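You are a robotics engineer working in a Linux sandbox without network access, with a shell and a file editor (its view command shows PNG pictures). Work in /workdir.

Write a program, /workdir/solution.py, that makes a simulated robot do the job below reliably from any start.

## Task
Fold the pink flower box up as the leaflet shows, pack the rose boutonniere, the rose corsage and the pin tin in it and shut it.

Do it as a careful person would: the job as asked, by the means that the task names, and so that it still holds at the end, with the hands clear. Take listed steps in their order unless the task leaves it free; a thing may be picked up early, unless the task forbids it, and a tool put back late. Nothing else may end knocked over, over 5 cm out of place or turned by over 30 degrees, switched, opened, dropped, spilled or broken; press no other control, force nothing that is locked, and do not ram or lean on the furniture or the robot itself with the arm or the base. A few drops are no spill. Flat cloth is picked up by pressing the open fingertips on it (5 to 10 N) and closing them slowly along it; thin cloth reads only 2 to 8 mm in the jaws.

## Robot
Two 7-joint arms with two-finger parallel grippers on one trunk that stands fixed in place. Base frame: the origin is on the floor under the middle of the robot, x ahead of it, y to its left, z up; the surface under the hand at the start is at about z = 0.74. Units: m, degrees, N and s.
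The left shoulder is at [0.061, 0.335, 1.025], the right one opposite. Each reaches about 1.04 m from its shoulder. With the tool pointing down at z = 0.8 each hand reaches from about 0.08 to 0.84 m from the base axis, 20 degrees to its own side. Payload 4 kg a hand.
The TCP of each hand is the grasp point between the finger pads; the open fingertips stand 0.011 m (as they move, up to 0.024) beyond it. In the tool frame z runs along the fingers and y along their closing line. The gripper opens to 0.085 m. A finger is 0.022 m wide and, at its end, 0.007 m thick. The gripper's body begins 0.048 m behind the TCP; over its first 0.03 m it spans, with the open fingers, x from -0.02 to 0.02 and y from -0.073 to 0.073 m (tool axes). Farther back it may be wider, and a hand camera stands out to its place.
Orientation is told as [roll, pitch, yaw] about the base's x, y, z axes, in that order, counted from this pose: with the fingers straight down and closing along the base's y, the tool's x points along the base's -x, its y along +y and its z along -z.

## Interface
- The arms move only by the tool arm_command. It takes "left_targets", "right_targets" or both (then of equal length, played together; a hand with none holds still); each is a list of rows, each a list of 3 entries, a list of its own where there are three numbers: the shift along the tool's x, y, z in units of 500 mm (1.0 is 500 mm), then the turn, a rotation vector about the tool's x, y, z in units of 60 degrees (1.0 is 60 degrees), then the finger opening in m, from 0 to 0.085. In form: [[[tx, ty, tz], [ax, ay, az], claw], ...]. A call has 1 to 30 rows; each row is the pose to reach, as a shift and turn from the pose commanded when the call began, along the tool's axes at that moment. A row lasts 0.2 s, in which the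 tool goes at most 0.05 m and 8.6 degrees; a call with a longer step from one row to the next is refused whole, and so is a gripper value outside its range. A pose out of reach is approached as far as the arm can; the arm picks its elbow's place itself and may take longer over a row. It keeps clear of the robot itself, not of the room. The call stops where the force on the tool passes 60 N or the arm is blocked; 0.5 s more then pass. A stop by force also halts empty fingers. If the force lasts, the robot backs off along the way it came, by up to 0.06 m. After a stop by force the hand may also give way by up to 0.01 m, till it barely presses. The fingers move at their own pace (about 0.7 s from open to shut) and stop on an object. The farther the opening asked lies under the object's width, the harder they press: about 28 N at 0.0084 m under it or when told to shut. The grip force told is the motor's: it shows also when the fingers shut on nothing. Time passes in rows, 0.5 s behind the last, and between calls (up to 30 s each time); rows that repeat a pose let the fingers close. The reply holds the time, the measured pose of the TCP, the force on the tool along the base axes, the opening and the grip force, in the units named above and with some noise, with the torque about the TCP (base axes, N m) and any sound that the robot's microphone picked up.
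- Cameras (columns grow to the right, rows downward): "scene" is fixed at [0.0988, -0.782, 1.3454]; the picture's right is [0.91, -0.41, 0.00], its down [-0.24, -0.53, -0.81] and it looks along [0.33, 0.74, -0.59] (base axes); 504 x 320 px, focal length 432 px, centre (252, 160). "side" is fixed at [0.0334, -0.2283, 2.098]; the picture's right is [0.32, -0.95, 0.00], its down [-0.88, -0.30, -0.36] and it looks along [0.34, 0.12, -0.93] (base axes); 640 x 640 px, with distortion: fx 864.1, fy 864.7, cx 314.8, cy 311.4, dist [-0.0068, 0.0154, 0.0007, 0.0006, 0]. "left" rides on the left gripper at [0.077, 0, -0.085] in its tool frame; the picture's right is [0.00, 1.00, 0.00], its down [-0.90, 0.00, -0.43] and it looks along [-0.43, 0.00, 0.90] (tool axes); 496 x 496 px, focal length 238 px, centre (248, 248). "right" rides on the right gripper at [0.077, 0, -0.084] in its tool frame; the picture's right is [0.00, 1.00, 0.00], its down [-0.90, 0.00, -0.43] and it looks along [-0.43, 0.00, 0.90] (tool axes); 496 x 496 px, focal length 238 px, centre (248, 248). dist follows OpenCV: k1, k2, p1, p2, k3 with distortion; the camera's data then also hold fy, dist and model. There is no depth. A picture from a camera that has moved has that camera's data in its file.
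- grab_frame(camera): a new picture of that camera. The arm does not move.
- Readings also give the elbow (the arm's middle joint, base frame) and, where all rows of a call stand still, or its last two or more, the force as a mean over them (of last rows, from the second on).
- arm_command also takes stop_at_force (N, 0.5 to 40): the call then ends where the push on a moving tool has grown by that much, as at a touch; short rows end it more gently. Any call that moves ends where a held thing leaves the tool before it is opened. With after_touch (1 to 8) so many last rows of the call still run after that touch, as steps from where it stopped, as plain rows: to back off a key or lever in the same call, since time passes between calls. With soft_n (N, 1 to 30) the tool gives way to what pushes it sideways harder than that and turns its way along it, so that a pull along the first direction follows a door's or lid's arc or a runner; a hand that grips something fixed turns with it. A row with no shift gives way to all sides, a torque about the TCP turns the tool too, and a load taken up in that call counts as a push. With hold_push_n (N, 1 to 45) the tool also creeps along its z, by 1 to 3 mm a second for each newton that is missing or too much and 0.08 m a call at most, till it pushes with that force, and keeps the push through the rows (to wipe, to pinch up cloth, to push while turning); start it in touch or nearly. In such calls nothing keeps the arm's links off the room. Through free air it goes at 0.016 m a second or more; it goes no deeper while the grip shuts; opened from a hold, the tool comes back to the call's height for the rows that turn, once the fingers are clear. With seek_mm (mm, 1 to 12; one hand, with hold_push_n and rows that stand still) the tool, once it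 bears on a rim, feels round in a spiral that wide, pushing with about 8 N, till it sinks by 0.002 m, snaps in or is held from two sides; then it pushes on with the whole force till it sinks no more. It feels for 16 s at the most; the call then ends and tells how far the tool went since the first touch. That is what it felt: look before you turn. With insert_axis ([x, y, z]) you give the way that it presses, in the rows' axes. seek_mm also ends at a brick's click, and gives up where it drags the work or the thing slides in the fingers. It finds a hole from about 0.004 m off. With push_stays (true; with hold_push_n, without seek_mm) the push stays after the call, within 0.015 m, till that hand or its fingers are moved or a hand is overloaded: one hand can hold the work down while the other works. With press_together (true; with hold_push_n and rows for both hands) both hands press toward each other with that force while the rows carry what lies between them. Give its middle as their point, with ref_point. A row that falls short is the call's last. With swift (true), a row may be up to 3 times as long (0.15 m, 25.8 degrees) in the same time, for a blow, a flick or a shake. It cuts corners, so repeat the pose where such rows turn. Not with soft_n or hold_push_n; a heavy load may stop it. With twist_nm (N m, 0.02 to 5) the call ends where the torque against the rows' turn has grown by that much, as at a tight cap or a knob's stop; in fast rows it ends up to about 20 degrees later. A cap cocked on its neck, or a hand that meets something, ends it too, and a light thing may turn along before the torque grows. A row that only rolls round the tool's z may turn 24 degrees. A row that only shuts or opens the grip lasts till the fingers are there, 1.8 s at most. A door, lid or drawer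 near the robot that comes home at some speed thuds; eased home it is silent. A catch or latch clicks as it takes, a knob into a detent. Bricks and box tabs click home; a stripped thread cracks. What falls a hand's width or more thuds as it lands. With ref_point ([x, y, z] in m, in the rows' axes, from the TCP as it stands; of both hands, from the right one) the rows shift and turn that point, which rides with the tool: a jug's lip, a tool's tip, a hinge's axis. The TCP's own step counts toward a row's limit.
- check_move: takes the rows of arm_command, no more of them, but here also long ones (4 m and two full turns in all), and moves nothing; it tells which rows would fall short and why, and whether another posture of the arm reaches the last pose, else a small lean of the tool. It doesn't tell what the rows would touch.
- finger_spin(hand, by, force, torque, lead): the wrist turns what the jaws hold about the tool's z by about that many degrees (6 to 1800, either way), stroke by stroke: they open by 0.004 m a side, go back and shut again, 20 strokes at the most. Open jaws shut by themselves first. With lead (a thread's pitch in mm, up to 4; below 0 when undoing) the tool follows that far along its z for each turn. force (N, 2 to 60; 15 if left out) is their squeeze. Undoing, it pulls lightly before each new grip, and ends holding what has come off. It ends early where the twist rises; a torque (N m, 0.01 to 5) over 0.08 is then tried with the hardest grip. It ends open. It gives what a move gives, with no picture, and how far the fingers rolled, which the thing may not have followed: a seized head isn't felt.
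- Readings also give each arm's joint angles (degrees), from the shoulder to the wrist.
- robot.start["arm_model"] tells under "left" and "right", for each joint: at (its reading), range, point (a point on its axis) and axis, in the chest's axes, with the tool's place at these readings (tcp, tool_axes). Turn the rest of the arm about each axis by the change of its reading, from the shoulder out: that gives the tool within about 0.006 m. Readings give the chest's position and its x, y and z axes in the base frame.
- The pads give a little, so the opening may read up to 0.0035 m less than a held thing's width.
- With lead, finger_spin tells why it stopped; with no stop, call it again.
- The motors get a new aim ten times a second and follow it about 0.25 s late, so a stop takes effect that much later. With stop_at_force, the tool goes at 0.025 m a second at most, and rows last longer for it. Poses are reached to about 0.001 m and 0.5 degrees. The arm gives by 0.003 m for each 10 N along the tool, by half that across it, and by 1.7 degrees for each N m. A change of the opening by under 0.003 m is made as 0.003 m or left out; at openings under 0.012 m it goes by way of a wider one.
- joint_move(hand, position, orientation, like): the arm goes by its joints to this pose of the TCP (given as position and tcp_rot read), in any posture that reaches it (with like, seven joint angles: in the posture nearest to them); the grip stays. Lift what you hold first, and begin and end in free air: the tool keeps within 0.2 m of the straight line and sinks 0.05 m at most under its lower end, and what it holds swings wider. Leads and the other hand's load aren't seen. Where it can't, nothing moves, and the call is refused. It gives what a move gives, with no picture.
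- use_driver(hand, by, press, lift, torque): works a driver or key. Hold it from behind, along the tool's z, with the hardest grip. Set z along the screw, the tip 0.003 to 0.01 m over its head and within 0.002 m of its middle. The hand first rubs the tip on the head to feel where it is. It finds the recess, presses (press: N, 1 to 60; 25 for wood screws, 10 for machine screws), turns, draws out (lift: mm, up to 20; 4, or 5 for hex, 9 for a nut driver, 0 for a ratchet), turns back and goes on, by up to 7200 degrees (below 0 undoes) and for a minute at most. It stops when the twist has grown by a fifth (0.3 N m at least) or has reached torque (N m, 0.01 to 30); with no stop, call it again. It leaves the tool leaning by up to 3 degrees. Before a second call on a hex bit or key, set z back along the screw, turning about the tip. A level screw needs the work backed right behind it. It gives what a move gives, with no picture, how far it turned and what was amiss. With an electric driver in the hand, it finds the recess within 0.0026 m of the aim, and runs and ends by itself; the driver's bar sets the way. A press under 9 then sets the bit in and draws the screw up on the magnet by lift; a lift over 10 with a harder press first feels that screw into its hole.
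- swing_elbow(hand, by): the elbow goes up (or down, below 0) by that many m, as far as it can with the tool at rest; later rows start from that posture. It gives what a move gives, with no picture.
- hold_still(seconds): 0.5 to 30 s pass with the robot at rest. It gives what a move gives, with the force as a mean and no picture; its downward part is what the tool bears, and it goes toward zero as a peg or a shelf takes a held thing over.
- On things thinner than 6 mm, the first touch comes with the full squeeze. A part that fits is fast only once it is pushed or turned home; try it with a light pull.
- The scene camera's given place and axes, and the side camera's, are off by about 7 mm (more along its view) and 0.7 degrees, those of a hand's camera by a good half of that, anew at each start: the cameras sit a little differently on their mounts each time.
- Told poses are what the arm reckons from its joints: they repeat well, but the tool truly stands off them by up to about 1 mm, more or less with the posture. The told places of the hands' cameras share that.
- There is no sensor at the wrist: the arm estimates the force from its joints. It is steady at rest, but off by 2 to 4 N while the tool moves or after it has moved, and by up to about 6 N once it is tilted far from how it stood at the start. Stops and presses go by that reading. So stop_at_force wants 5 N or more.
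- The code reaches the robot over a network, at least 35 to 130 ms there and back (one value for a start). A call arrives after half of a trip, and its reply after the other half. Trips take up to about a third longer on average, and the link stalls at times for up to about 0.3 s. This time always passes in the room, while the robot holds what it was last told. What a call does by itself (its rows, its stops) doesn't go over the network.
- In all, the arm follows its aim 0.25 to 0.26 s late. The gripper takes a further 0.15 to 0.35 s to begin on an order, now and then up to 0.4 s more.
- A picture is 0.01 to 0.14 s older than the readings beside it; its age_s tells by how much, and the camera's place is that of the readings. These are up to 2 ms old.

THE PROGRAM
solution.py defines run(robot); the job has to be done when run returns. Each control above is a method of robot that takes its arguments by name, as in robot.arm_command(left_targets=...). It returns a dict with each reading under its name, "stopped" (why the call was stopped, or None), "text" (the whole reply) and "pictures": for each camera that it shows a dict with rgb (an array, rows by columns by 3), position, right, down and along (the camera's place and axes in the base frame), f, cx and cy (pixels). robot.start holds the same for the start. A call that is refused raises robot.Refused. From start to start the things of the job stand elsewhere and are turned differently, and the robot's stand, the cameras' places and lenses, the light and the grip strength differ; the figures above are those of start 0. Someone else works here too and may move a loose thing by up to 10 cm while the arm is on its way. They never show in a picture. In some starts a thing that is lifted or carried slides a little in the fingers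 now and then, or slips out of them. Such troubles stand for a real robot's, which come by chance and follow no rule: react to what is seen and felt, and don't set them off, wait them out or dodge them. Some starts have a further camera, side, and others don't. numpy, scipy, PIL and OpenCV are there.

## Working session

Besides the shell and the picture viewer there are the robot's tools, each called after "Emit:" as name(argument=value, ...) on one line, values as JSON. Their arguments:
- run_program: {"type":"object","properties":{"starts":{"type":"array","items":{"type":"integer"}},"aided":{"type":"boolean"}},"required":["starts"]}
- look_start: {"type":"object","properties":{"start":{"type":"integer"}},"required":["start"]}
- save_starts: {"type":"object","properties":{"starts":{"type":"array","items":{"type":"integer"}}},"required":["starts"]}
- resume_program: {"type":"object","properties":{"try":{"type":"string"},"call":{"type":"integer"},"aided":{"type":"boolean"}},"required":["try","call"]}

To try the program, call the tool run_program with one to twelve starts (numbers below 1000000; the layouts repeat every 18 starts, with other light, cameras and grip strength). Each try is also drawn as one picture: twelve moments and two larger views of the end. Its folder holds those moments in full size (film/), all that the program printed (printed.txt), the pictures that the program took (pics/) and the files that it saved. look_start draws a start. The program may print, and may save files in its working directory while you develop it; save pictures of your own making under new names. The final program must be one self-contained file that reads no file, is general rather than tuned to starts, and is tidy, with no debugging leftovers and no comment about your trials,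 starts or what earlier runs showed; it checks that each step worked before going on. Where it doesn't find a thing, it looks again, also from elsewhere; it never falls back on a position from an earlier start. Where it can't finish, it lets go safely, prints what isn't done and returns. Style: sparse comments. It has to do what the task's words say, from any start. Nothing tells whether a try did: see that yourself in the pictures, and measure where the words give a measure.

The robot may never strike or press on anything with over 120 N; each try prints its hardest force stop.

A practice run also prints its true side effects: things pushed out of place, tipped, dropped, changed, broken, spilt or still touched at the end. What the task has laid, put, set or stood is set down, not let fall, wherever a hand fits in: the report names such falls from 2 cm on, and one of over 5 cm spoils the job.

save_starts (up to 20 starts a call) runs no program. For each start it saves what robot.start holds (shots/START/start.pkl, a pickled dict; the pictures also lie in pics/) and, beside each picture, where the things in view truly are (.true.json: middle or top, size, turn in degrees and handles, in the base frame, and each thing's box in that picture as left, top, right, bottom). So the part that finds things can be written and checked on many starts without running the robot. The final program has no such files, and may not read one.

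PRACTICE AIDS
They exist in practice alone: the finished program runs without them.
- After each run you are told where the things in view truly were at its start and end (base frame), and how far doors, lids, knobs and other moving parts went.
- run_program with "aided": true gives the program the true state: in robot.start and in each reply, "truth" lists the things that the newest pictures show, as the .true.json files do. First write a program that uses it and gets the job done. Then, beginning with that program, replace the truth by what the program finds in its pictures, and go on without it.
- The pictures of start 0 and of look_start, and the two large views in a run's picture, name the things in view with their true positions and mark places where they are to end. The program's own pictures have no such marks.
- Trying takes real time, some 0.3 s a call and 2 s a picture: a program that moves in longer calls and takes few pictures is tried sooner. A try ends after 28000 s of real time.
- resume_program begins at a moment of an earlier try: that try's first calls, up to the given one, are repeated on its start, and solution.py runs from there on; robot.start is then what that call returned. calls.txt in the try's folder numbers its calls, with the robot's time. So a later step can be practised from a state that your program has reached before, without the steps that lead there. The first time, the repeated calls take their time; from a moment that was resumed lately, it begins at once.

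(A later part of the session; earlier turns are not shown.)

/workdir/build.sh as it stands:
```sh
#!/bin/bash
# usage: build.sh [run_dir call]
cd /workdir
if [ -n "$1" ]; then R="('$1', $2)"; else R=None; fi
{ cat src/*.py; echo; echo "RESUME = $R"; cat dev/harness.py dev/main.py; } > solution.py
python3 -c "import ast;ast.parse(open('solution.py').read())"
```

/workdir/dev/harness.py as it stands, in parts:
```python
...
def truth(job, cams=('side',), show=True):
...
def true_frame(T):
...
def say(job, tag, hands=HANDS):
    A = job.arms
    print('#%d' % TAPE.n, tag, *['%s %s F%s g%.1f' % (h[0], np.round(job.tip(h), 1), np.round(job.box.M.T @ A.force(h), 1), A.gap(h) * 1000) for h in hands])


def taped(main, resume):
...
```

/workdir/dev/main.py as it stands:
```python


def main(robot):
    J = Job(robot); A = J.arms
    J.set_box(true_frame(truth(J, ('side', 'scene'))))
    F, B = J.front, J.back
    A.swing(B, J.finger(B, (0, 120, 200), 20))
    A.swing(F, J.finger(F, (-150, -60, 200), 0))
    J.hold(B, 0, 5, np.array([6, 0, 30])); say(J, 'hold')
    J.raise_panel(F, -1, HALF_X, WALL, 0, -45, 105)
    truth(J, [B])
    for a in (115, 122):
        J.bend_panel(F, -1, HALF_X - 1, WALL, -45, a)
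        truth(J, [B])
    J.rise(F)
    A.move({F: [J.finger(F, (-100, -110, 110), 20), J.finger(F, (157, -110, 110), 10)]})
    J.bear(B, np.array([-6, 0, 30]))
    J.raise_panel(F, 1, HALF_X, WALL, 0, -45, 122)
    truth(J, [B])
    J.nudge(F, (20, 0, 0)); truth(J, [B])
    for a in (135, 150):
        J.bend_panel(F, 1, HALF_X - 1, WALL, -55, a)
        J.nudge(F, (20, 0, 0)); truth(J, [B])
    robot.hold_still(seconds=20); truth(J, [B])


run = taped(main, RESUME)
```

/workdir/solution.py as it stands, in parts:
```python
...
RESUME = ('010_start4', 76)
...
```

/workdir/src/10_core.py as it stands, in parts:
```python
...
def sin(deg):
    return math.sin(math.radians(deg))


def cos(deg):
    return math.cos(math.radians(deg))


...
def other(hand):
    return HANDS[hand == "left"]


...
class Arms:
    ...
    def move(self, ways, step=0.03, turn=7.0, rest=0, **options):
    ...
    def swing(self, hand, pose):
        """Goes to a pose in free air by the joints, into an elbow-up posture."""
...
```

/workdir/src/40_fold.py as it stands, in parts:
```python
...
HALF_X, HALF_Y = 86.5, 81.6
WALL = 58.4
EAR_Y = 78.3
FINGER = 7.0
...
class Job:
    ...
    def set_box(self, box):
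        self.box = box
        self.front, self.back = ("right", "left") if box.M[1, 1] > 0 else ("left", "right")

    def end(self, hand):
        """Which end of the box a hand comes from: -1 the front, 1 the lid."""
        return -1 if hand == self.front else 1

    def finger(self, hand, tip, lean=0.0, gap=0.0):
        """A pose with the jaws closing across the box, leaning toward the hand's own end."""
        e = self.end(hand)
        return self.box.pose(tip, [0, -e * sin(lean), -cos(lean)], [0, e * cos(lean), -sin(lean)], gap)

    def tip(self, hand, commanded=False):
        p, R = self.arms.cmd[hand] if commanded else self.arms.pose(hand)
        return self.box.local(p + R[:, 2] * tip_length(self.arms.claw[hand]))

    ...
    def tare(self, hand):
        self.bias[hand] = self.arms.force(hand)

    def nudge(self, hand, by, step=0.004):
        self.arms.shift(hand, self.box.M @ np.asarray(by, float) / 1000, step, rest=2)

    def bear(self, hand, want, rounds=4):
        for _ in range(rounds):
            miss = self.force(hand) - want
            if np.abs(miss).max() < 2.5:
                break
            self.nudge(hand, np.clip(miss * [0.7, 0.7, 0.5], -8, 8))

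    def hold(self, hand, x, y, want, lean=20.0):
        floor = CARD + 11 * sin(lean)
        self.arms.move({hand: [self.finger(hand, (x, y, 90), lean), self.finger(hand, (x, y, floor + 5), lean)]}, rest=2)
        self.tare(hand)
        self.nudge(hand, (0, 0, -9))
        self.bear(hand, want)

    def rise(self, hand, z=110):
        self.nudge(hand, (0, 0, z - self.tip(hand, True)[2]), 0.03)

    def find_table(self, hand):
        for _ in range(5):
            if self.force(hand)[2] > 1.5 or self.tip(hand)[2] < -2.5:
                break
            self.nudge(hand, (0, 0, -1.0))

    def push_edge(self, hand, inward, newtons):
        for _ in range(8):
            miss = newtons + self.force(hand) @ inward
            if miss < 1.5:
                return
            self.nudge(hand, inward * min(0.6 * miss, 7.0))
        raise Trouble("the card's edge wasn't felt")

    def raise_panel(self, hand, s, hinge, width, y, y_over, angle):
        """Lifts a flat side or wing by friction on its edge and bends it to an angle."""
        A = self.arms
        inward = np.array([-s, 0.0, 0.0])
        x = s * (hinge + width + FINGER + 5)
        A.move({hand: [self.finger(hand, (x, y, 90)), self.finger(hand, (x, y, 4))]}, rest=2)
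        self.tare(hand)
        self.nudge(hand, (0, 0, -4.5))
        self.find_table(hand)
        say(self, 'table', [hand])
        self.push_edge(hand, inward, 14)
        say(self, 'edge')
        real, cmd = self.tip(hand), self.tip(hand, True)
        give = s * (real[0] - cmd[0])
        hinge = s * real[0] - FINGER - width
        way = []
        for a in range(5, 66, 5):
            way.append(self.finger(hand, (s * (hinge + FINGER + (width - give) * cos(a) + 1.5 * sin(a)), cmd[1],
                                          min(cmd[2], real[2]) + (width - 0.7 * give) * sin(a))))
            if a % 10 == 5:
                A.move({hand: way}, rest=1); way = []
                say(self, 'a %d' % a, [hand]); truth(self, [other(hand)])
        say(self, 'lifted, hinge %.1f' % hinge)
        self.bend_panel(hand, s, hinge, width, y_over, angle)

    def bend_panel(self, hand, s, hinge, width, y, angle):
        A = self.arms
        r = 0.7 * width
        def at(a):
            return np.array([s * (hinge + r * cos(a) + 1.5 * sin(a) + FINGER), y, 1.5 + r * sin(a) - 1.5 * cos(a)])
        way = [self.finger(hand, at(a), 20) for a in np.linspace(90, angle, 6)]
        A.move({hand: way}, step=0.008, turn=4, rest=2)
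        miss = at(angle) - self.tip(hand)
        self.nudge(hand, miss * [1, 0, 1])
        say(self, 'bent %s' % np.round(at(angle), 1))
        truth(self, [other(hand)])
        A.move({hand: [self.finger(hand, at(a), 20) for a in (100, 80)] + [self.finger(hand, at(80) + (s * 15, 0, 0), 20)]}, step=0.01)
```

Emit:
resume_program(try="010_start4", call=76, aided=true)

```text
start 4: the program ran to its end; ended at 147 s after 16 calls; force stops 0; side effects: wedding box is still touched; picture: runs/011_start4/film.png
truly, at the start (base frame, m): pink flower box middle [0.4, -0.045, 0.741], turned -1.0 degrees; rose boutonniere middle [0.478, -0.348, 0.753], turned 6.0 degrees; pink flower box inside top [0.4, -0.044, 0.743], turned -1.0 degrees; rose corsage middle [0.573, 0.391, 0.755], turned 154.0 degrees; pin tin middle [0.27, -0.434, 0.75], turned -97.0 degrees; pink flower box back wall middle [0.403, 0.065, 0.741], turned to -0.0 degrees (shut 90.0, open 0.0); pink flower box right back ear middle [0.518, 0.059, 0.741], turned to 0.0 degrees (shut 90.0, open 0.0); pink flower box lid middle [0.406, 0.171, 0.741], turned to 0.0 degrees (shut 90.0, open 0.0); pink flower box right lid wing middle [0.51, 0.172, 0.741], turned to 0.0 degrees (shut 90.0, open 0.0); pink flower box right side middle [0.516, -0.048, 0.741], turned to -0.0 degrees (shut 90.0, open 0.0); pink flower box inner wall middle [0.396, -0.22, 0.741], turned to -0.0 degrees (shut 90.0, open 0.0); flower box leaflet middle [0.719, 0.076, 0.873], turned -93.0 degrees; pink flower box left back ear middle [0.288, 0.065, 0.741], turned to 0.0 degrees (shut 90.0, open 0.0); pink flower box wall top middle [0.397, -0.188, 0.741], turned to -0.0 degrees (shut 90.0, open 0.0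); pink flower box left lid wing middle [0.301, 0.177, 0.741], turned to 0.0 degrees (shut 90.0, open 0.0); pink flower box left side middle [0.285, -0.042, 0.741], turned to -0.0 degrees (shut 90.0, open 0.0)
truly, at the end (base frame, m): pink flower box middle [0.4, -0.046, 0.741], turned -2.0 degrees; rose boutonniere middle [0.478, -0.348, 0.753], turned 6.0 degrees; pink flower box inside top [0.4, -0.044, 0.743], turned -2.0 degrees; rose corsage middle [0.573, 0.391, 0.755], turned 154.0 degrees; pin tin middle [0.27, -0.434, 0.75], turned -97.0 degrees; pink flower box right front ear middle [0.492, -0.156, 0.77], turned to -8.6 degrees (shut 90.0, open 0.0); pink flower box right side middle [0.49, -0.048, 0.77], turned to 82.4 degrees (shut 90.0, open 0.0); pink flower box left side middle [0.303, -0.043, 0.769], turned to 69.8 degrees (shut 90.0, open 0.0); pink flower box back wall middle [0.403, 0.065, 0.741], turned to 0.2 degrees (shut 90.0, open 0.0); pink flower box front wall middle [0.397, -0.156, 0.742], turned to 0.0 degrees (shut 90.0, open 0.0); pink flower box right back ear middle [0.497, 0.059, 0.77], turned to -8.5 degrees (shut 90.0, open 0.0); pink flower box left back ear middle [0.306, 0.065, 0.769], turned to 0.1 degrees (shut 90.0, open 0.0); pink flower box left front ear middle [0.3, -0.151, 0.769], turned to -0.0 degrees (shut 90.0, open 0.0); pink flower box wall top middle [0.396, -0.189, 0.742], turned to -0.0 degrees (shut 90.0, open 0.0); pink flower box inner wall middle [0.395, -0.221, 0.742], turned to -0.0 degrees (shut 90.0, open 0.0); pink flower box lid middle [0.406, 0.171, 0.742], turned to -0.2 degrees (shut 90.0, open 0.0)
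truly, parts that move: pink flower box back wall turns from 90 (shut) to 0 (open) degrees: -0 at the start, -0 to 0.2 on the way, 0.2 at the end; pink flower box right back ear turns from 90 (shut) to 0 (open) degrees: 0 at the start, -24.1 to 0.1 on the way, -8.5 at the end; pink flower box lid turns from 90 (shut) to 0 (open) degrees: 0 at the start, -0.2 to 0 on the way, -0.2 at the end; pink flower box right lid wing turns from 90 (shut) to 0 (open) degrees: 0 at the start, 0 to 0 on the way, 0 at the end; pink flower box right side turns from 90 (shut) to 0 (open) degrees: -0 at the start, -0 to 145.6 on the way, 82.4 at the end; pink flower box inner wall turns from 90 (shut) to 0 (open) degrees: -0 at the start, -0 to -0 on the way, -0 at the end; pink flower box left back ear turns from 90 (shut) to 0 (open) degrees: 0 at the start, 0 to 0.1 on the way, 0.1 at the end; pink flower box wall top turns from 90 (shut) to 0 (open) degrees: -0 at the start, -0 to -0 on the way, -0 at the end
   #76 T ls=69.8 rs=76.0 (array([-1., -1.,  1.]), -2.0, 0)
   #78 T ls=69.8 rs=68.0 (array([-1., -1.,  1.]), -2.0, 0)
#80 bent [ 64.7 -55.   31.5] l [-0.6  4.6  6.2] F[-4.3  0.8 32. ] g0.0 r [ 65.2 -55.3  32.2] F[ 6.1 -5.3  1.3] g0.0
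   #81 T ls=69.8 rs=134.5 (array([ 0., -1.,  1.]), -2.0, 0)
   #84 T ls=69.8 rs=75.3 (array([ 0., -1.,  1.]), -2.0, 0)
#86 bent [ 57.8 -55.   23.2] l [-0.5  4.6  6.2] F[-4.2  0.7 31.8] g0.0 r [ 60.1 -55.2  26.2] F[ 8.  -3.7 11.8] g0.0
   #87 T ls=69.8 rbe=-24.1 rfe=-24.1 rs=145.6 (array([ 0., -1.,  1.]), -2.0, 0)
   #90 T ls=69.8 rbe=-8.6 rfe=-8.6 rs=82.4 (array([ 0., -1.,  1.]), -2.0, 0)
   #92 T ls=69.8 rbe=-8.5 rfe=-8.6 rs=82.4 (array([ 0., -1.,  1.]), -2.0, 0)
```

```bash
cd /workdir; python3 - <<'EOF'
s=open('dev/main.py').read()
a=s.index("    for a in (135, 150)"); b=s.index("\n\nrun =")
s=s[:a]+"""    def at(a, r=41, s=1, hinge=85.5):
        return np.array([s * (hinge + r * cos(a) + 1.5 * sin(a) + FINGER), -55, 1.5 + r * sin(a) - 1.5 * cos(a)])
    for w in (0.5, 0.5, 0.5, 5, 30, 30):
        A.move({F: [J.finger(F, at(a), 20) for a in np.linspace(90, 136, 6)]}, step=0.008)
        robot.hold_still(seconds=w); truth(J, [B])
        A.move({F: [J.finger(F, at(a), 20) for a in (100, 80)] + [J.finger(F, at(80) + (30, 0, 0), 20)]}, step=0.01)
        truth(J, [B])
"""+s[b:]
open('dev/main.py','w').write(s)
EOF
./build.sh 011_start4 78
```

```text
(no output)
```

Emit:
resume_program(try="011_start4", call=78, aided=true)

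```text
start 4: the program ran to its end; ended at 209 s after 30 calls; force stops 0; side effects: wedding box is still touched; picture: runs/012_start4/film.png
truly, at the start (base frame, m): pink flower box middle [0.4, -0.045, 0.741], turned -1.0 degrees; rose boutonniere middle [0.478, -0.348, 0.753], turned 6.0 degrees; pink flower box inside top [0.4, -0.044, 0.743], turned -1.0 degrees; rose corsage middle [0.573, 0.391, 0.755], turned 154.0 degrees; pin tin middle [0.27, -0.434, 0.75], turned -97.0 degrees; pink flower box back wall middle [0.403, 0.065, 0.741], turned to -0.0 degrees (shut 90.0, open 0.0); pink flower box right back ear middle [0.518, 0.059, 0.741], turned to 0.0 degrees (shut 90.0, open 0.0); pink flower box lid middle [0.406, 0.171, 0.741], turned to 0.0 degrees (shut 90.0, open 0.0); pink flower box right lid wing middle [0.51, 0.172, 0.741], turned to 0.0 degrees (shut 90.0, open 0.0); pink flower box right side middle [0.516, -0.048, 0.741], turned to -0.0 degrees (shut 90.0, open 0.0); pink flower box inner wall middle [0.396, -0.22, 0.741], turned to -0.0 degrees (shut 90.0, open 0.0); flower box leaflet middle [0.719, 0.076, 0.873], turned -93.0 degrees; pink flower box left back ear middle [0.288, 0.065, 0.741], turned to 0.0 degrees (shut 90.0, open 0.0); pink flower box wall top middle [0.397, -0.188, 0.741], turned to -0.0 degrees (shut 90.0, open 0.0); pink flower box left lid wing middle [0.301, 0.177, 0.741], turned to 0.0 degrees (shut 90.0, open 0.0); pink flower box left side middle [0.285, -0.042, 0.741], turned to -0.0 degrees (shut 90.0, open 0.0)
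truly, at the end (base frame, m): pink flower box middle [0.4, -0.046, 0.741], turned -2.0 degrees; rose boutonniere middle [0.478, -0.348, 0.753], turned 6.0 degrees; pink flower box inside top [0.4, -0.044, 0.743], turned -2.0 degrees; rose corsage middle [0.573, 0.391, 0.755], turned 154.0 degrees; pin tin middle [0.27, -0.434, 0.75], turned -97.0 degrees; pink flower box right front ear middle [0.488, -0.156, 0.77], turned to -0.7 degrees (shut 90.0, open 0.0); pink flower box right side middle [0.491, -0.048, 0.77], turned to 79.9 degrees (shut 90.0, open 0.0); pink flower box left side middle [0.303, -0.043, 0.769], turned to 69.7 degrees (shut 90.0, open 0.0); pink flower box back wall middle [0.403, 0.065, 0.741], turned to 0.2 degrees (shut 90.0, open 0.0); pink flower box front wall middle [0.396, -0.156, 0.742], turned to -0.0 degrees (shut 90.0, open 0.0); pink flower box right back ear middle [0.495, 0.059, 0.77], turned to -0.7 degrees (shut 90.0, open 0.0); pink flower box left back ear middle [0.307, 0.065, 0.769], turned to 0.0 degrees (shut 90.0, open 0.0); pink flower box left front ear middle [0.3, -0.15, 0.769], turned to -0.0 degrees (shut 90.0, open 0.0); pink flower box wall top middle [0.395, -0.189, 0.742], turned to -0.0 degrees (shut 90.0, open 0.0); pink flower box inner wall middle [0.394, -0.221, 0.742], turned to -0.0 degrees (shut 90.0, open 0.0); pink flower box lid middle [0.407, 0.171, 0.742], turned to -0.2 degrees (shut 90.0, open 0.0)
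truly, parts that move: pink flower box back wall turns from 90 (shut) to 0 (open) degrees: -0 at the start, -0 to 0.2 on the way, 0.2 at the end; pink flower box right back ear turns from 90 (shut) to 0 (open) degrees: 0 at the start, -0.7 to 0.1 on the way, -0.7 at the end; pink flower box lid turns from 90 (shut) to 0 (open) degrees: 0 at the start, -0.2 to 0 on the way, -0.2 at the end; pink flower box right lid wing turns from 90 (shut) to 0 (open) degrees: 0 at the start, 0 to 0 on the way, 0 at the end; pink flower box right side turns from 90 (shut) to 0 (open) degrees: -0 at the start, -0 to 134.5 on the way, 79.9 at the end; pink flower box inner wall turns from 90 (shut) to 0 (open) degrees: -0 at the start, -0 to -0 on the way, -0 at the end; pink flower box left back ear turns from 90 (shut) to 0 (open) degrees: 0 at the start, 0 to 0.1 on the way, 0 at the end; pink flower box wall top turns from 90 (shut) to 0 (open) degrees: -0 at the start, -0 to -0 on the way, -0 at the end
   #78 T ls=69.8 rs=68.0 (array([-1., -1.,  1.]), -2.0, 0)
   #81 T ls=69.8 rs=134.3 (array([ 0., -1.,  1.]), -2.0, 0)
   #83 T ls=69.8 rs=74.4 (array([ 0., -1.,  1.]), -2.0, 0)
   #86 T ls=69.8 rs=134.4 (array([ 0., -1.,  1.]), -2.0, 0)
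   #88 T ls=69.8 rs=77.1 (array([ 0., -1.,  1.]), -2.0, 0)
   #91 T ls=69.8 rs=134.4 (array([ 0., -1.,  1.]), -2.0, 0)
   #93 T ls=69.8 rs=78.5 (array([ 0., -1.,  1.]), -2.0, 0)
   #96 T ls=69.8 rs=134.4 (array([ 0., -1.,  1.]), -2.0, 0)
   #98 T ls=69.8 rs=79.7 (array([ 0., -1.,  1.]), -2.0, 0)
   #101 T ls=69.8 rs=134.4 (array([ 0., -1.,  1.]), -2.0, 0)
   #103 T ls=69.8 rs=79.9 (array([ 0., -1.,  1.]), -2.0, 0)
   #106 T ls=69.8 rs=134.5 (array([ 0., -1.,  1.]), -2.0, 0)
   #108 T ls=69.7 rs=79.9 (array([ 0., -1.,  1.]), -2.0, 0)
```

```bash
cd /workdir; python3 - <<'EOF'
s=open('src/40_fold.py').read()
a=s.index("    def raise_panel")
s=s[:a]+'''    def raise_panel(self, hand, s, hinge, width, y, y_over, angle):
        """Lifts a flat side or wing by friction on its edge and bends it to an angle."""
        A = self.arms
        inward = np.array([-s, 0.0, 0.0])
        x = s * (hinge + width + FINGER + 5)
        A.move({hand: [self.finger(hand, (x, y, 90)), self.finger(hand, (x, y, 4))]}, rest=2)
        self.tare(hand)
        self.nudge(hand, (0, 0, -4.5))
        self.find_table(hand)
        self.push_edge(hand, inward, 14)
        real, cmd = self.tip(hand), self.tip(hand, True)
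        give = s * (real[0] - cmd[0])
        hinge = s * real[0] - FINGER - width
        say(self, 'edge hinge %.1f give %.1f' % (hinge, give), [hand])
        A.move({hand: [self.finger(hand, (s * (hinge + FINGER + (width - give) * cos(a) + 1.5 * sin(a)), cmd[1],
                                          min(cmd[2], real[2]) + (width - 0.7 * give) * sin(a))) for a in range(5, 66, 5)]})
        self.bend_panel(hand, s, hinge + 2, width, y_over, angle)

    def bend_panel(self, hand, s, hinge, width, y, angle):
        A = self.arms
        r = 0.7 * width

        def at(a, out=0):
            return self.finger(hand, (s * (hinge + r * cos(a) + 1.5 * sin(a) + FINGER + out), y, 1.5 + r * sin(a) - 1.5 * cos(a)), 20)

        A.move({hand: [at(a) for a in np.linspace(90, angle, 6)]}, step=0.008, turn=4)
        A.robot.hold_still(seconds=7)
        truth(self, [other(hand)])
        A.move({hand: [at(115), at(90), at(80, 22)]}, step=0.01)

    def fold_ear(self, hand, s, angle):
        A, e = self.arms, self.end(hand)
        z, lean = 24, 20

        def at(a, r, corner, out=0.0):
            x = HALF_X + 3 - r * sin(a) + (1.5 + out) * cos(a) + FINGER * corner
            y = EAR_Y + r * cos(a) + (1.5 + out) * sin(a) + 11 * cos(lean)
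            return np.array([s * x, e * y, z])

        start = at(0, 44, 1, 14)
        way = [at(a, 46, 1) for a in range(0, 91, 10)] + [at(a, 34, -1) for a in np.linspace(100, angle, 6)]
        A.move({hand: [self.finger(hand, start + (0, 0, 70), lean), self.finger(hand, start, lean)]})
        A.move({hand: [self.finger(hand, p, lean) for p in way]}, step=0.008)
        A.robot.hold_still(seconds=7)
        truth(self, [other(hand)])
        A.move({hand: [self.finger(hand, p, lean) for p in (at(115, 34, -1), at(90, 34, -1, 12), at(90, 34, -1, 12) + (0, 0, 70))]}, step=0.012)
'''
open('src/40_fold.py','w').write(s)
EOF
cat > dev/main.py <<'EOF'


def main(robot):
    J = Job(robot); A = J.arms
    J.set_box(true_frame(truth(J, ('side', 'scene'))))
    F, B = J.front, J.back
    A.swing(B, J.finger(B, (0, 120, 200), 20))
    A.swing(F, J.finger(F, (-150, -60, 200), 0))
    J.hold(B, 0, 5, np.array([6, 0, 30]))
    J.raise_panel(F, -1, HALF_X, WALL, 0, -45, 141)
    J.rise(F)
    A.move({F: [J.finger(F, (-100, -110, 110), 20), J.finger(F, (157, -110, 110), 10)]})
    J.bear(B, np.array([-6, 0, 30]))
    J.raise_panel(F, 1, HALF_X, WALL, 0, -45, 141)
    J.rise(F)
    J.bear(B, np.array([0, 0, 20]))
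    truth(J, [B])
    for s in (1, -1):
        J.fold_ear(F, s, 145)
        truth(J, [B])
    J.rise(B); A.move({B: [J.finger(B, (0, 140, 110), 20)]})
    J.hold(F, 0, -5, np.array([0, 0, 15]))
    for s in (1, -1):
        J.fold_ear(B, s, 145)
        truth(J, [F])
    J.rise(F); A.move({F: [J.finger(F, (0, -200, 150), 20)]})
    J.hold(B, 0, 35, np.array([0, 4, 25]))
    truth(J, [B, F, 'side'])


run = taped(main, RESUME)
EOF
./build.sh
```

```text
(no output)
```

Emit:
run_program(starts=[4], aided=true)

```text
start 4: the program ran to its end; ended at 193 s after 80 calls; force stops 0; side effects: wedding box is still touched; picture: runs/013_start4/film.png
truly, at the start (base frame, m): pink flower box middle [0.4, -0.045, 0.741], turned -1.0 degrees; rose boutonniere middle [0.478, -0.348, 0.753], turned 6.0 degrees; pink flower box inside top [0.4, -0.044, 0.743], turned -1.0 degrees; rose corsage middle [0.573, 0.391, 0.755], turned 154.0 degrees; pin tin middle [0.27, -0.434, 0.75], turned -97.0 degrees; pink flower box back wall middle [0.403, 0.065, 0.741], turned to -0.0 degrees (shut 90.0, open 0.0); pink flower box right back ear middle [0.518, 0.059, 0.741], turned to 0.0 degrees (shut 90.0, open 0.0); pink flower box lid middle [0.406, 0.171, 0.741], turned to 0.0 degrees (shut 90.0, open 0.0); pink flower box right lid wing middle [0.51, 0.172, 0.741], turned to 0.0 degrees (shut 90.0, open 0.0); pink flower box right side middle [0.516, -0.048, 0.741], turned to -0.0 degrees (shut 90.0, open 0.0); pink flower box inner wall middle [0.396, -0.22, 0.741], turned to -0.0 degrees (shut 90.0, open 0.0); flower box leaflet middle [0.719, 0.076, 0.873], turned -93.0 degrees; pink flower box left back ear middle [0.288, 0.065, 0.741], turned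 to 0.0 degrees (shut 90.0, open 0.0); pink flower box wall top middle [0.397, -0.188, 0.741], turned to -0.0 degrees (shut 90.0, open 0.0); pink flower box left lid wing middle [0.301, 0.177, 0.741], turned to 0.0 degrees (shut 90.0, open 0.0); pink flower box left side middle [0.285, -0.042, 0.741], turned to -0.0 degrees (shut 90.0, open 0.0)
truly, at the end (base frame, m): pink flower box middle [0.4, -0.045, 0.741], turned -1.0 degrees; rose boutonniere middle [0.478, -0.348, 0.753], turned 6.0 degrees; pink flower box inside top [0.4, -0.043, 0.743], turned -1.0 degrees; rose corsage middle [0.573, 0.391, 0.755], turned 154.0 degrees; pin tin middle [0.27, -0.434, 0.75], turned -97.0 degrees; pink flower box back wall middle [0.403, 0.066, 0.741], turned to 0.1 degrees (shut 90.0, open 0.0); pink flower box left back ear middle [0.338, 0.039, 0.776], turned to 82.1 degrees (shut 90.0, open 0.0); pink flower box right back ear middle [0.466, 0.036, 0.776], turned to 81.6 degrees (shut 90.0, open 0.0); pink flower box left side middle [0.307, -0.042, 0.77], turned to 78.3 degrees (shut 90.0, open 0.0); pink flower box right side middle [0.492, -0.047, 0.77], turned to 77.7 degrees (shut 90.0, open 0.0); pink flower box left front ear middle [0.334, -0.125, 0.776], turned to 82.8 degrees (shut 90.0, open 0.0); pink flower box right front ear middle [0.462, -0.129, 0.776], turned to 81.2 degrees (shut 90.0, open 0.0); pink flower box front wall middle [0.397, -0.156, 0.742], turned to 0.0 degrees (shut 90.0, open 0.0); pink flower box inner wall middle [0.395, -0.22, 0.742], turned to -0.0 degrees (shut 90.0, open 0.0); pink flower box lid middle [0.405, 0.171, 0.742], turned to -0.1 degrees (shut 90.0, open 0.0); pink flower box wall top middle [0.396, -0.188, 0.742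], turned to -0.0 degrees (shut 90.0, open 0.0)
truly, parts that move: pink flower box back wall turns from 90 (shut) to 0 (open) degrees: -0 at the start, -0 to 0.2 on the way, 0.1 at the end; pink flower box right back ear turns from 90 (shut) to 0 (open) degrees: 0 at the start, -4.4 to 139.9 on the way, 81.6 at the end; pink flower box lid turns from 90 (shut) to 0 (open) degrees: 0 at the start, -0.1 to 0 on the way, -0.1 at the end; pink flower box right lid wing turns from 90 (shut) to 0 (open) degrees: 0 at the start, 0 to 0 on the way, 0 at the end; pink flower box right side turns from 90 (shut) to 0 (open) degrees: -0 at the start, -0 to 136.9 on the way, 77.7 at the end; pink flower box inner wall turns from 90 (shut) to 0 (open) degrees: -0 at the start, -0 to -0 on the way, -0 at the end; pink flower box left back ear turns from 90 (shut) to 0 (open) degrees: 0 at the start, -4.9 to 139.7 on the way, 82.1 at the end; pink flower box wall top turns from 90 (shut) to 0 (open) degrees: -0 at the start, -0 to -0 on the way, -0 at the end
   #2 T  
#16 edge hinge 83.2 give 8.6 r [-148.6   -0.3    0.1] F[-14.4  -1.6   4.1] g0.0
   #20 T lbe=-4.9 lfe=-5.0 ls=137.2 (array([0., 0., 1.]), -1.0, 0)
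#32 edge hinge 84.1 give 8.8 r [149.5  -0.3  -0. ] F[13.5 -1.6 -2.1] g0.0
   #36 T ls=80.6 rbe=-4.4 rfe=-4.4 rs=136.9 (array([0., 0., 1.]), -1.0, 0)
   #41 T ls=80.6 rbe=-1.0 rfe=-1.0 rs=80.4 (array([0., 0., 1.]), -1.0, 0)
   #45 T ls=80.5 rbe=-1.0 rfe=138.1 rs=77.2 (array([0., 0., 1.]), -1.0, 0)
   #47 T ls=80.5 rbe=-1.0 rfe=81.2 rs=77.2 (array([0., 0., 1.]), -1.0, 0)
  #48 right hand out of reach, approached as far as the arm can: row 9 (row 9: joint 4 at its end (1 is at the shoulder); short by 0.022 m and 0.0 degrees)
   #51 T lfe=140.5 ls=78.0 rbe=-1.0 rfe=81.2 rs=77.2 (array([0., 0., 1.]), -1.0, 0)
   #53 T lfe=82.9 ls=77.2 rbe=-1.0 rfe=81.2 rs=77.2 (array([0., 0., 1.]), -1.0, 0)
   #62 T lfe=82.8 ls=77.2 rbe=139.0 rfe=81.2 rs=77.8 (array([0., 0., 1.]), -1.0, 0)
   #64 T lfe=82.8 ls=77.2 rbe=81.6 rfe=81.2 rs=77.7 (array([0., 0., 1.]), -1.0, 0)
   #68 T lbe=139.5 lfe=82.8 ls=78.8 rbe=81.6 rfe=81.2 rs=77.7 (array([0., 0., 1.]), -1.0, 0)
   #70 T lbe=82.1 lfe=82.8 ls=78.3 rbe=81.6 rfe=81.2 rs=77.7 (array([0., 0., 1.]), -1.0, 0)
   #80 T lbe=82.1 lfe=82.8 ls=78.3 rbe=81.6 rfe=81.2 rs=77.7 (array([0., 0., 1.]), -1.0, 0)
```

```bash
cd /workdir; ls; ls src dev runs; cat build.sh; cat src/10_core.py
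```

```text
build.sh
dev
pics
runs
shots
solution.py
src
start0
dev:
base.py
exp.py
geo.py
harness.py
kin.py
main.py
maps.py
rect.py
t1.py
t2.py

runs:
002_start0
003_start0
004_start0
005_start0
006_start0
007_start0
008_start0
009_start4
010_start4
011_start4
012_start4
013_start4

src:
10_core.py
40_fold.py
#!/bin/bash
# usage: build.sh [run_dir call]
cd /workdir
if [ -n "$1" ]; then R="('$1', $2)"; else R=None; fi
{ cat src/*.py; echo; echo "RESUME = $R"; cat dev/harness.py dev/main.py; } > solution.py
python3 -c "import ast;ast.parse(open('solution.py').read())"
"""Folds the pink mailer box as its leaflet shows, packs the flowers and the pin tin, and shuts it."""
import math

import cv2
import numpy as np
from scipy.optimize import least_squares
from scipy.spatial.transform import Rotation as Rot

HANDS = ("left", "right")
DOWN = np.diag([-1.0, 1.0, -1.0])
UP = np.array([0.0, 0.0, 1.0])
OPEN = 0.085


class Trouble(Exception):
    pass


def sin(deg):
    return math.sin(math.radians(deg))


def cos(deg):
    return math.cos(math.radians(deg))


def unit(v):
    v = np.asarray(v, float)
    return v / np.linalg.norm(v)


def rot(axis, deg):
    return Rot.from_rotvec(unit(axis) * math.radians(deg)).as_matrix()


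def from_rpy(rpy):
    return Rot.from_euler("xyz", rpy, degrees=True).as_matrix() @ DOWN


def to_rpy(R):
    return Rot.from_matrix(R @ DOWN).as_euler("xyz", degrees=True)


def turn_between(Ra, Rb):
    return math.degrees(Rot.from_matrix(Ra.T @ Rb).magnitude())


def aim(along, camera):
    """Tool axes with the fingers pointing along one direction and the camera standing out toward another."""
    z = unit(along)
    x = unit(camera - z * (z @ camera))
    return np.column_stack([x, np.cross(z, x), z])


def tip_length(gap):
    """How far the fingertips stand beyond the TCP."""
    return math.sqrt(0.05715 ** 2 - (gap / 2 - 0.0052) ** 2) - 0.0328


def other(hand):
    return HANDS[hand == "left"]


class Chain:
    """An arm's kinematics, from the model that the robot tells."""

    def __init__(self, start, hand):
        model = start["arm_model"][hand]
        C, c = np.array(start["chest axes"]).T, np.array(start["chest position"])
        self.at = np.array(model["at"], float)
        self.limit = np.array(model["range"], float)
        self.point = np.array(model["point"]) @ C.T + c
        self.axis = np.array([unit(C @ a) for a in model["axis"]])
        self.tcp = C @ np.array(model["tcp"]) + c
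        self.R = from_rpy(start[hand + "_tcp_rot"])
        self.side = 1 if hand == "left" else -1
        self.shoulder = self.point[1]

    def forward(self, q):
        turns = Rot.from_rotvec(self.axis * np.radians(q - self.at)[:, None]).as_matrix()
        R, t = np.eye(3), np.zeros(3)
        points, axes = np.empty((7, 3)), np.empty((7, 3))
        for i in range(7):
            points[i], axes[i] = R @ self.point[i] + t, R @ self.axis[i]
            t = t + R @ (self.point[i] - turns[i] @ self.point[i])
            R = R @ turns[i]
        return R @ self.tcp + t, R @ self.R, points, axes

    def solve(self, p, R, seed, swivel=0.0):
        q = np.array(seed, float)
        for _ in range(60):
            fp, fR, points, axes = self.forward(q)
            e = np.r_[p - fp, 0.3 * Rot.from_matrix(R @ fR.T).as_rotvec()]
            J = np.vstack([np.cross(axes, fp - points).T, 0.3 * axes.T])
            inverse = J.T @ np.linalg.inv(J @ J.T + 1e-4 * np.eye(6))
            d = inverse @ e + (np.eye(7) - inverse @ J)[:, 2] * math.radians(swivel - q[2]) * 0.5
            if np.linalg.norm(e) < 3e-4 and np.abs(d).max() < 3e-3:
                break
            q += np.degrees(d * min(1, 0.5 / np.abs(d).max()))
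        return q, float(np.linalg.norm(e))

    def posture(self, p, R):
        """Elbow-up joint angles for a pose, or None."""
        wrist = p - 0.31 * R[:, 2] - self.shoulder
        for swivel in (0, -25, 25):
            for roll in (90, -90):
                seed = [-self.side * math.degrees(math.atan2(wrist[1], wrist[0])), 25, swivel, 85, 0, 70, roll]
                q, e = self.solve(p, R, seed, swivel)
                q = (q + 180) % 360 - 180
                if e < 2e-3 and np.all(q > self.limit[:, 0] + 3) and np.all(q < self.limit[:, 1] - 3):
                    return q
        return None


class Arms:
    """Moves both hands through poses (position, axes, opening) given in the base frame."""

    def __init__(self, robot):
        self.robot = robot
        self.last = robot.start
        self.chain = {h: Chain(robot.start, h) for h in HANDS}
        self.cmd = {h: self.pose(h) for h in HANDS}
        self.claw = {h: min(OPEN, self.gap(h)) for h in HANDS}

    def pose(self, hand):
        return np.array(self.last[hand + "_position"], float), from_rpy(self.last[hand + "_tcp_rot"])

    def gap(self, hand):
        return self.last[hand + "_finger_gap"]

    def force(self, hand):
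        return np.array(self.last[hand + "_wrist_force"], float)

    def joints(self, hand):
        return np.array(self.last[hand + "_joint angles"], float)

    def _steps(self, hand, way, step, turn):
        (p, R), claw, poses = self.cmd[hand], self.claw[hand], []
        for q, S, c in way:
            spin = Rot.from_matrix(R.T @ S).as_rotvec()
            n = max(1, math.ceil(max(np.linalg.norm(q - p) / step, math.degrees(np.linalg.norm(spin)) / turn) - 1e-6))
            poses += [(p + (q - p) * k, R @ Rot.from_rotvec(spin * k).as_matrix(), claw + (c - claw) * k)
                      for k in np.arange(1, n + 1) / n]
            p, R, claw = q, S, c
        return poses

    def _rows(self, hand, poses):
        p, R = self.cmd[hand]
        return [[(R.T @ (q - p) / 0.5).tolist(), (Rot.from_matrix(R.T @ S).as_rotvec() / math.radians(60)).tolist(),
                 float(np.clip(c, 0, OPEN))] for q, S, c in poses]

    def move(self, ways, step=0.03, turn=7.0, rest=0, **options):
        paths = {h: self._steps(h, way, step, turn) for h, way in ways.items()}
        n = max(map(len, paths.values())) + rest
        for path in paths.values():
            path += [path[-1]] * (n - len(path))
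        heard = ""
        for part in np.array_split(np.arange(n), math.ceil(n / 30)):
            rows = {h + "_targets": self._rows(h, path[part[0]:part[-1] + 1]) for h, path in paths.items()}
            self.last = self.robot.arm_command(**rows, **options)
            heard += self.last["text"]
            for h, path in paths.items():
                q, S, self.claw[h] = path[part[-1]]
                short = self.last["stopped"] or h + " hand out of reach" in self.last["text"]
                self.cmd[h] = self.pose(h) if short else (q, S)
            if self.last["stopped"]:
                break
        return heard

    def shift(self, hand, by, step=0.03, rest=0, **options):
        p, R = self.cmd[hand]
        return self.move({hand: [(p + by, R, self.claw[hand])]}, step, rest=rest, **options)

    def grip(self, hand, gap):
        self.move({hand: [(*self.cmd[hand], gap)]}, rest=5)

    def swing(self, hand, pose):
        """Goes to a pose in free air by the joints, into an elbow-up posture."""
        p, R, gap = pose
        like = self.chain[hand].posture(p, R)
        if like is None:
            raise Trouble("a place is out of the %s hand's reach" % hand)
        if abs(gap - self.claw[hand]) > 0.002:
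            self.grip(hand, gap)
        self.last = self.robot.joint_move(hand=hand, position=p.tolist(), orientation=to_rpy(R).tolist(), like=like.tolist())
        self.cmd[hand] = self.pose(hand) if self.last["stopped"] else (p, R)


class Frame:
    """The box's axes, in mm: origin under the middle of its floor, Y toward the lid, X across, away from the robot."""

    def __init__(self, origin, heading):
        self.origin = np.array(origin, float)
        self.heading = heading
        Y = np.array([cos(heading), sin(heading), 0.0])
        self.M = np.column_stack([np.cross(Y, UP) * np.sign(Y[1]), Y, UP])

    def point(self, P):
        return self.origin + np.asarray(P, float) @ self.M.T / 1000

    def local(self, p):
        return (np.asarray(p, float) - self.origin) @ self.M * 1000

    def pose(self, tip, along, camera, gap=0.0):
        R = aim(self.M @ along, self.M @ camera)
        return self.point(tip) - R[:, 2] * tip_length(gap), R, gap

    def moved(self, by):
        return Frame(self.point(by), self.heading)
```

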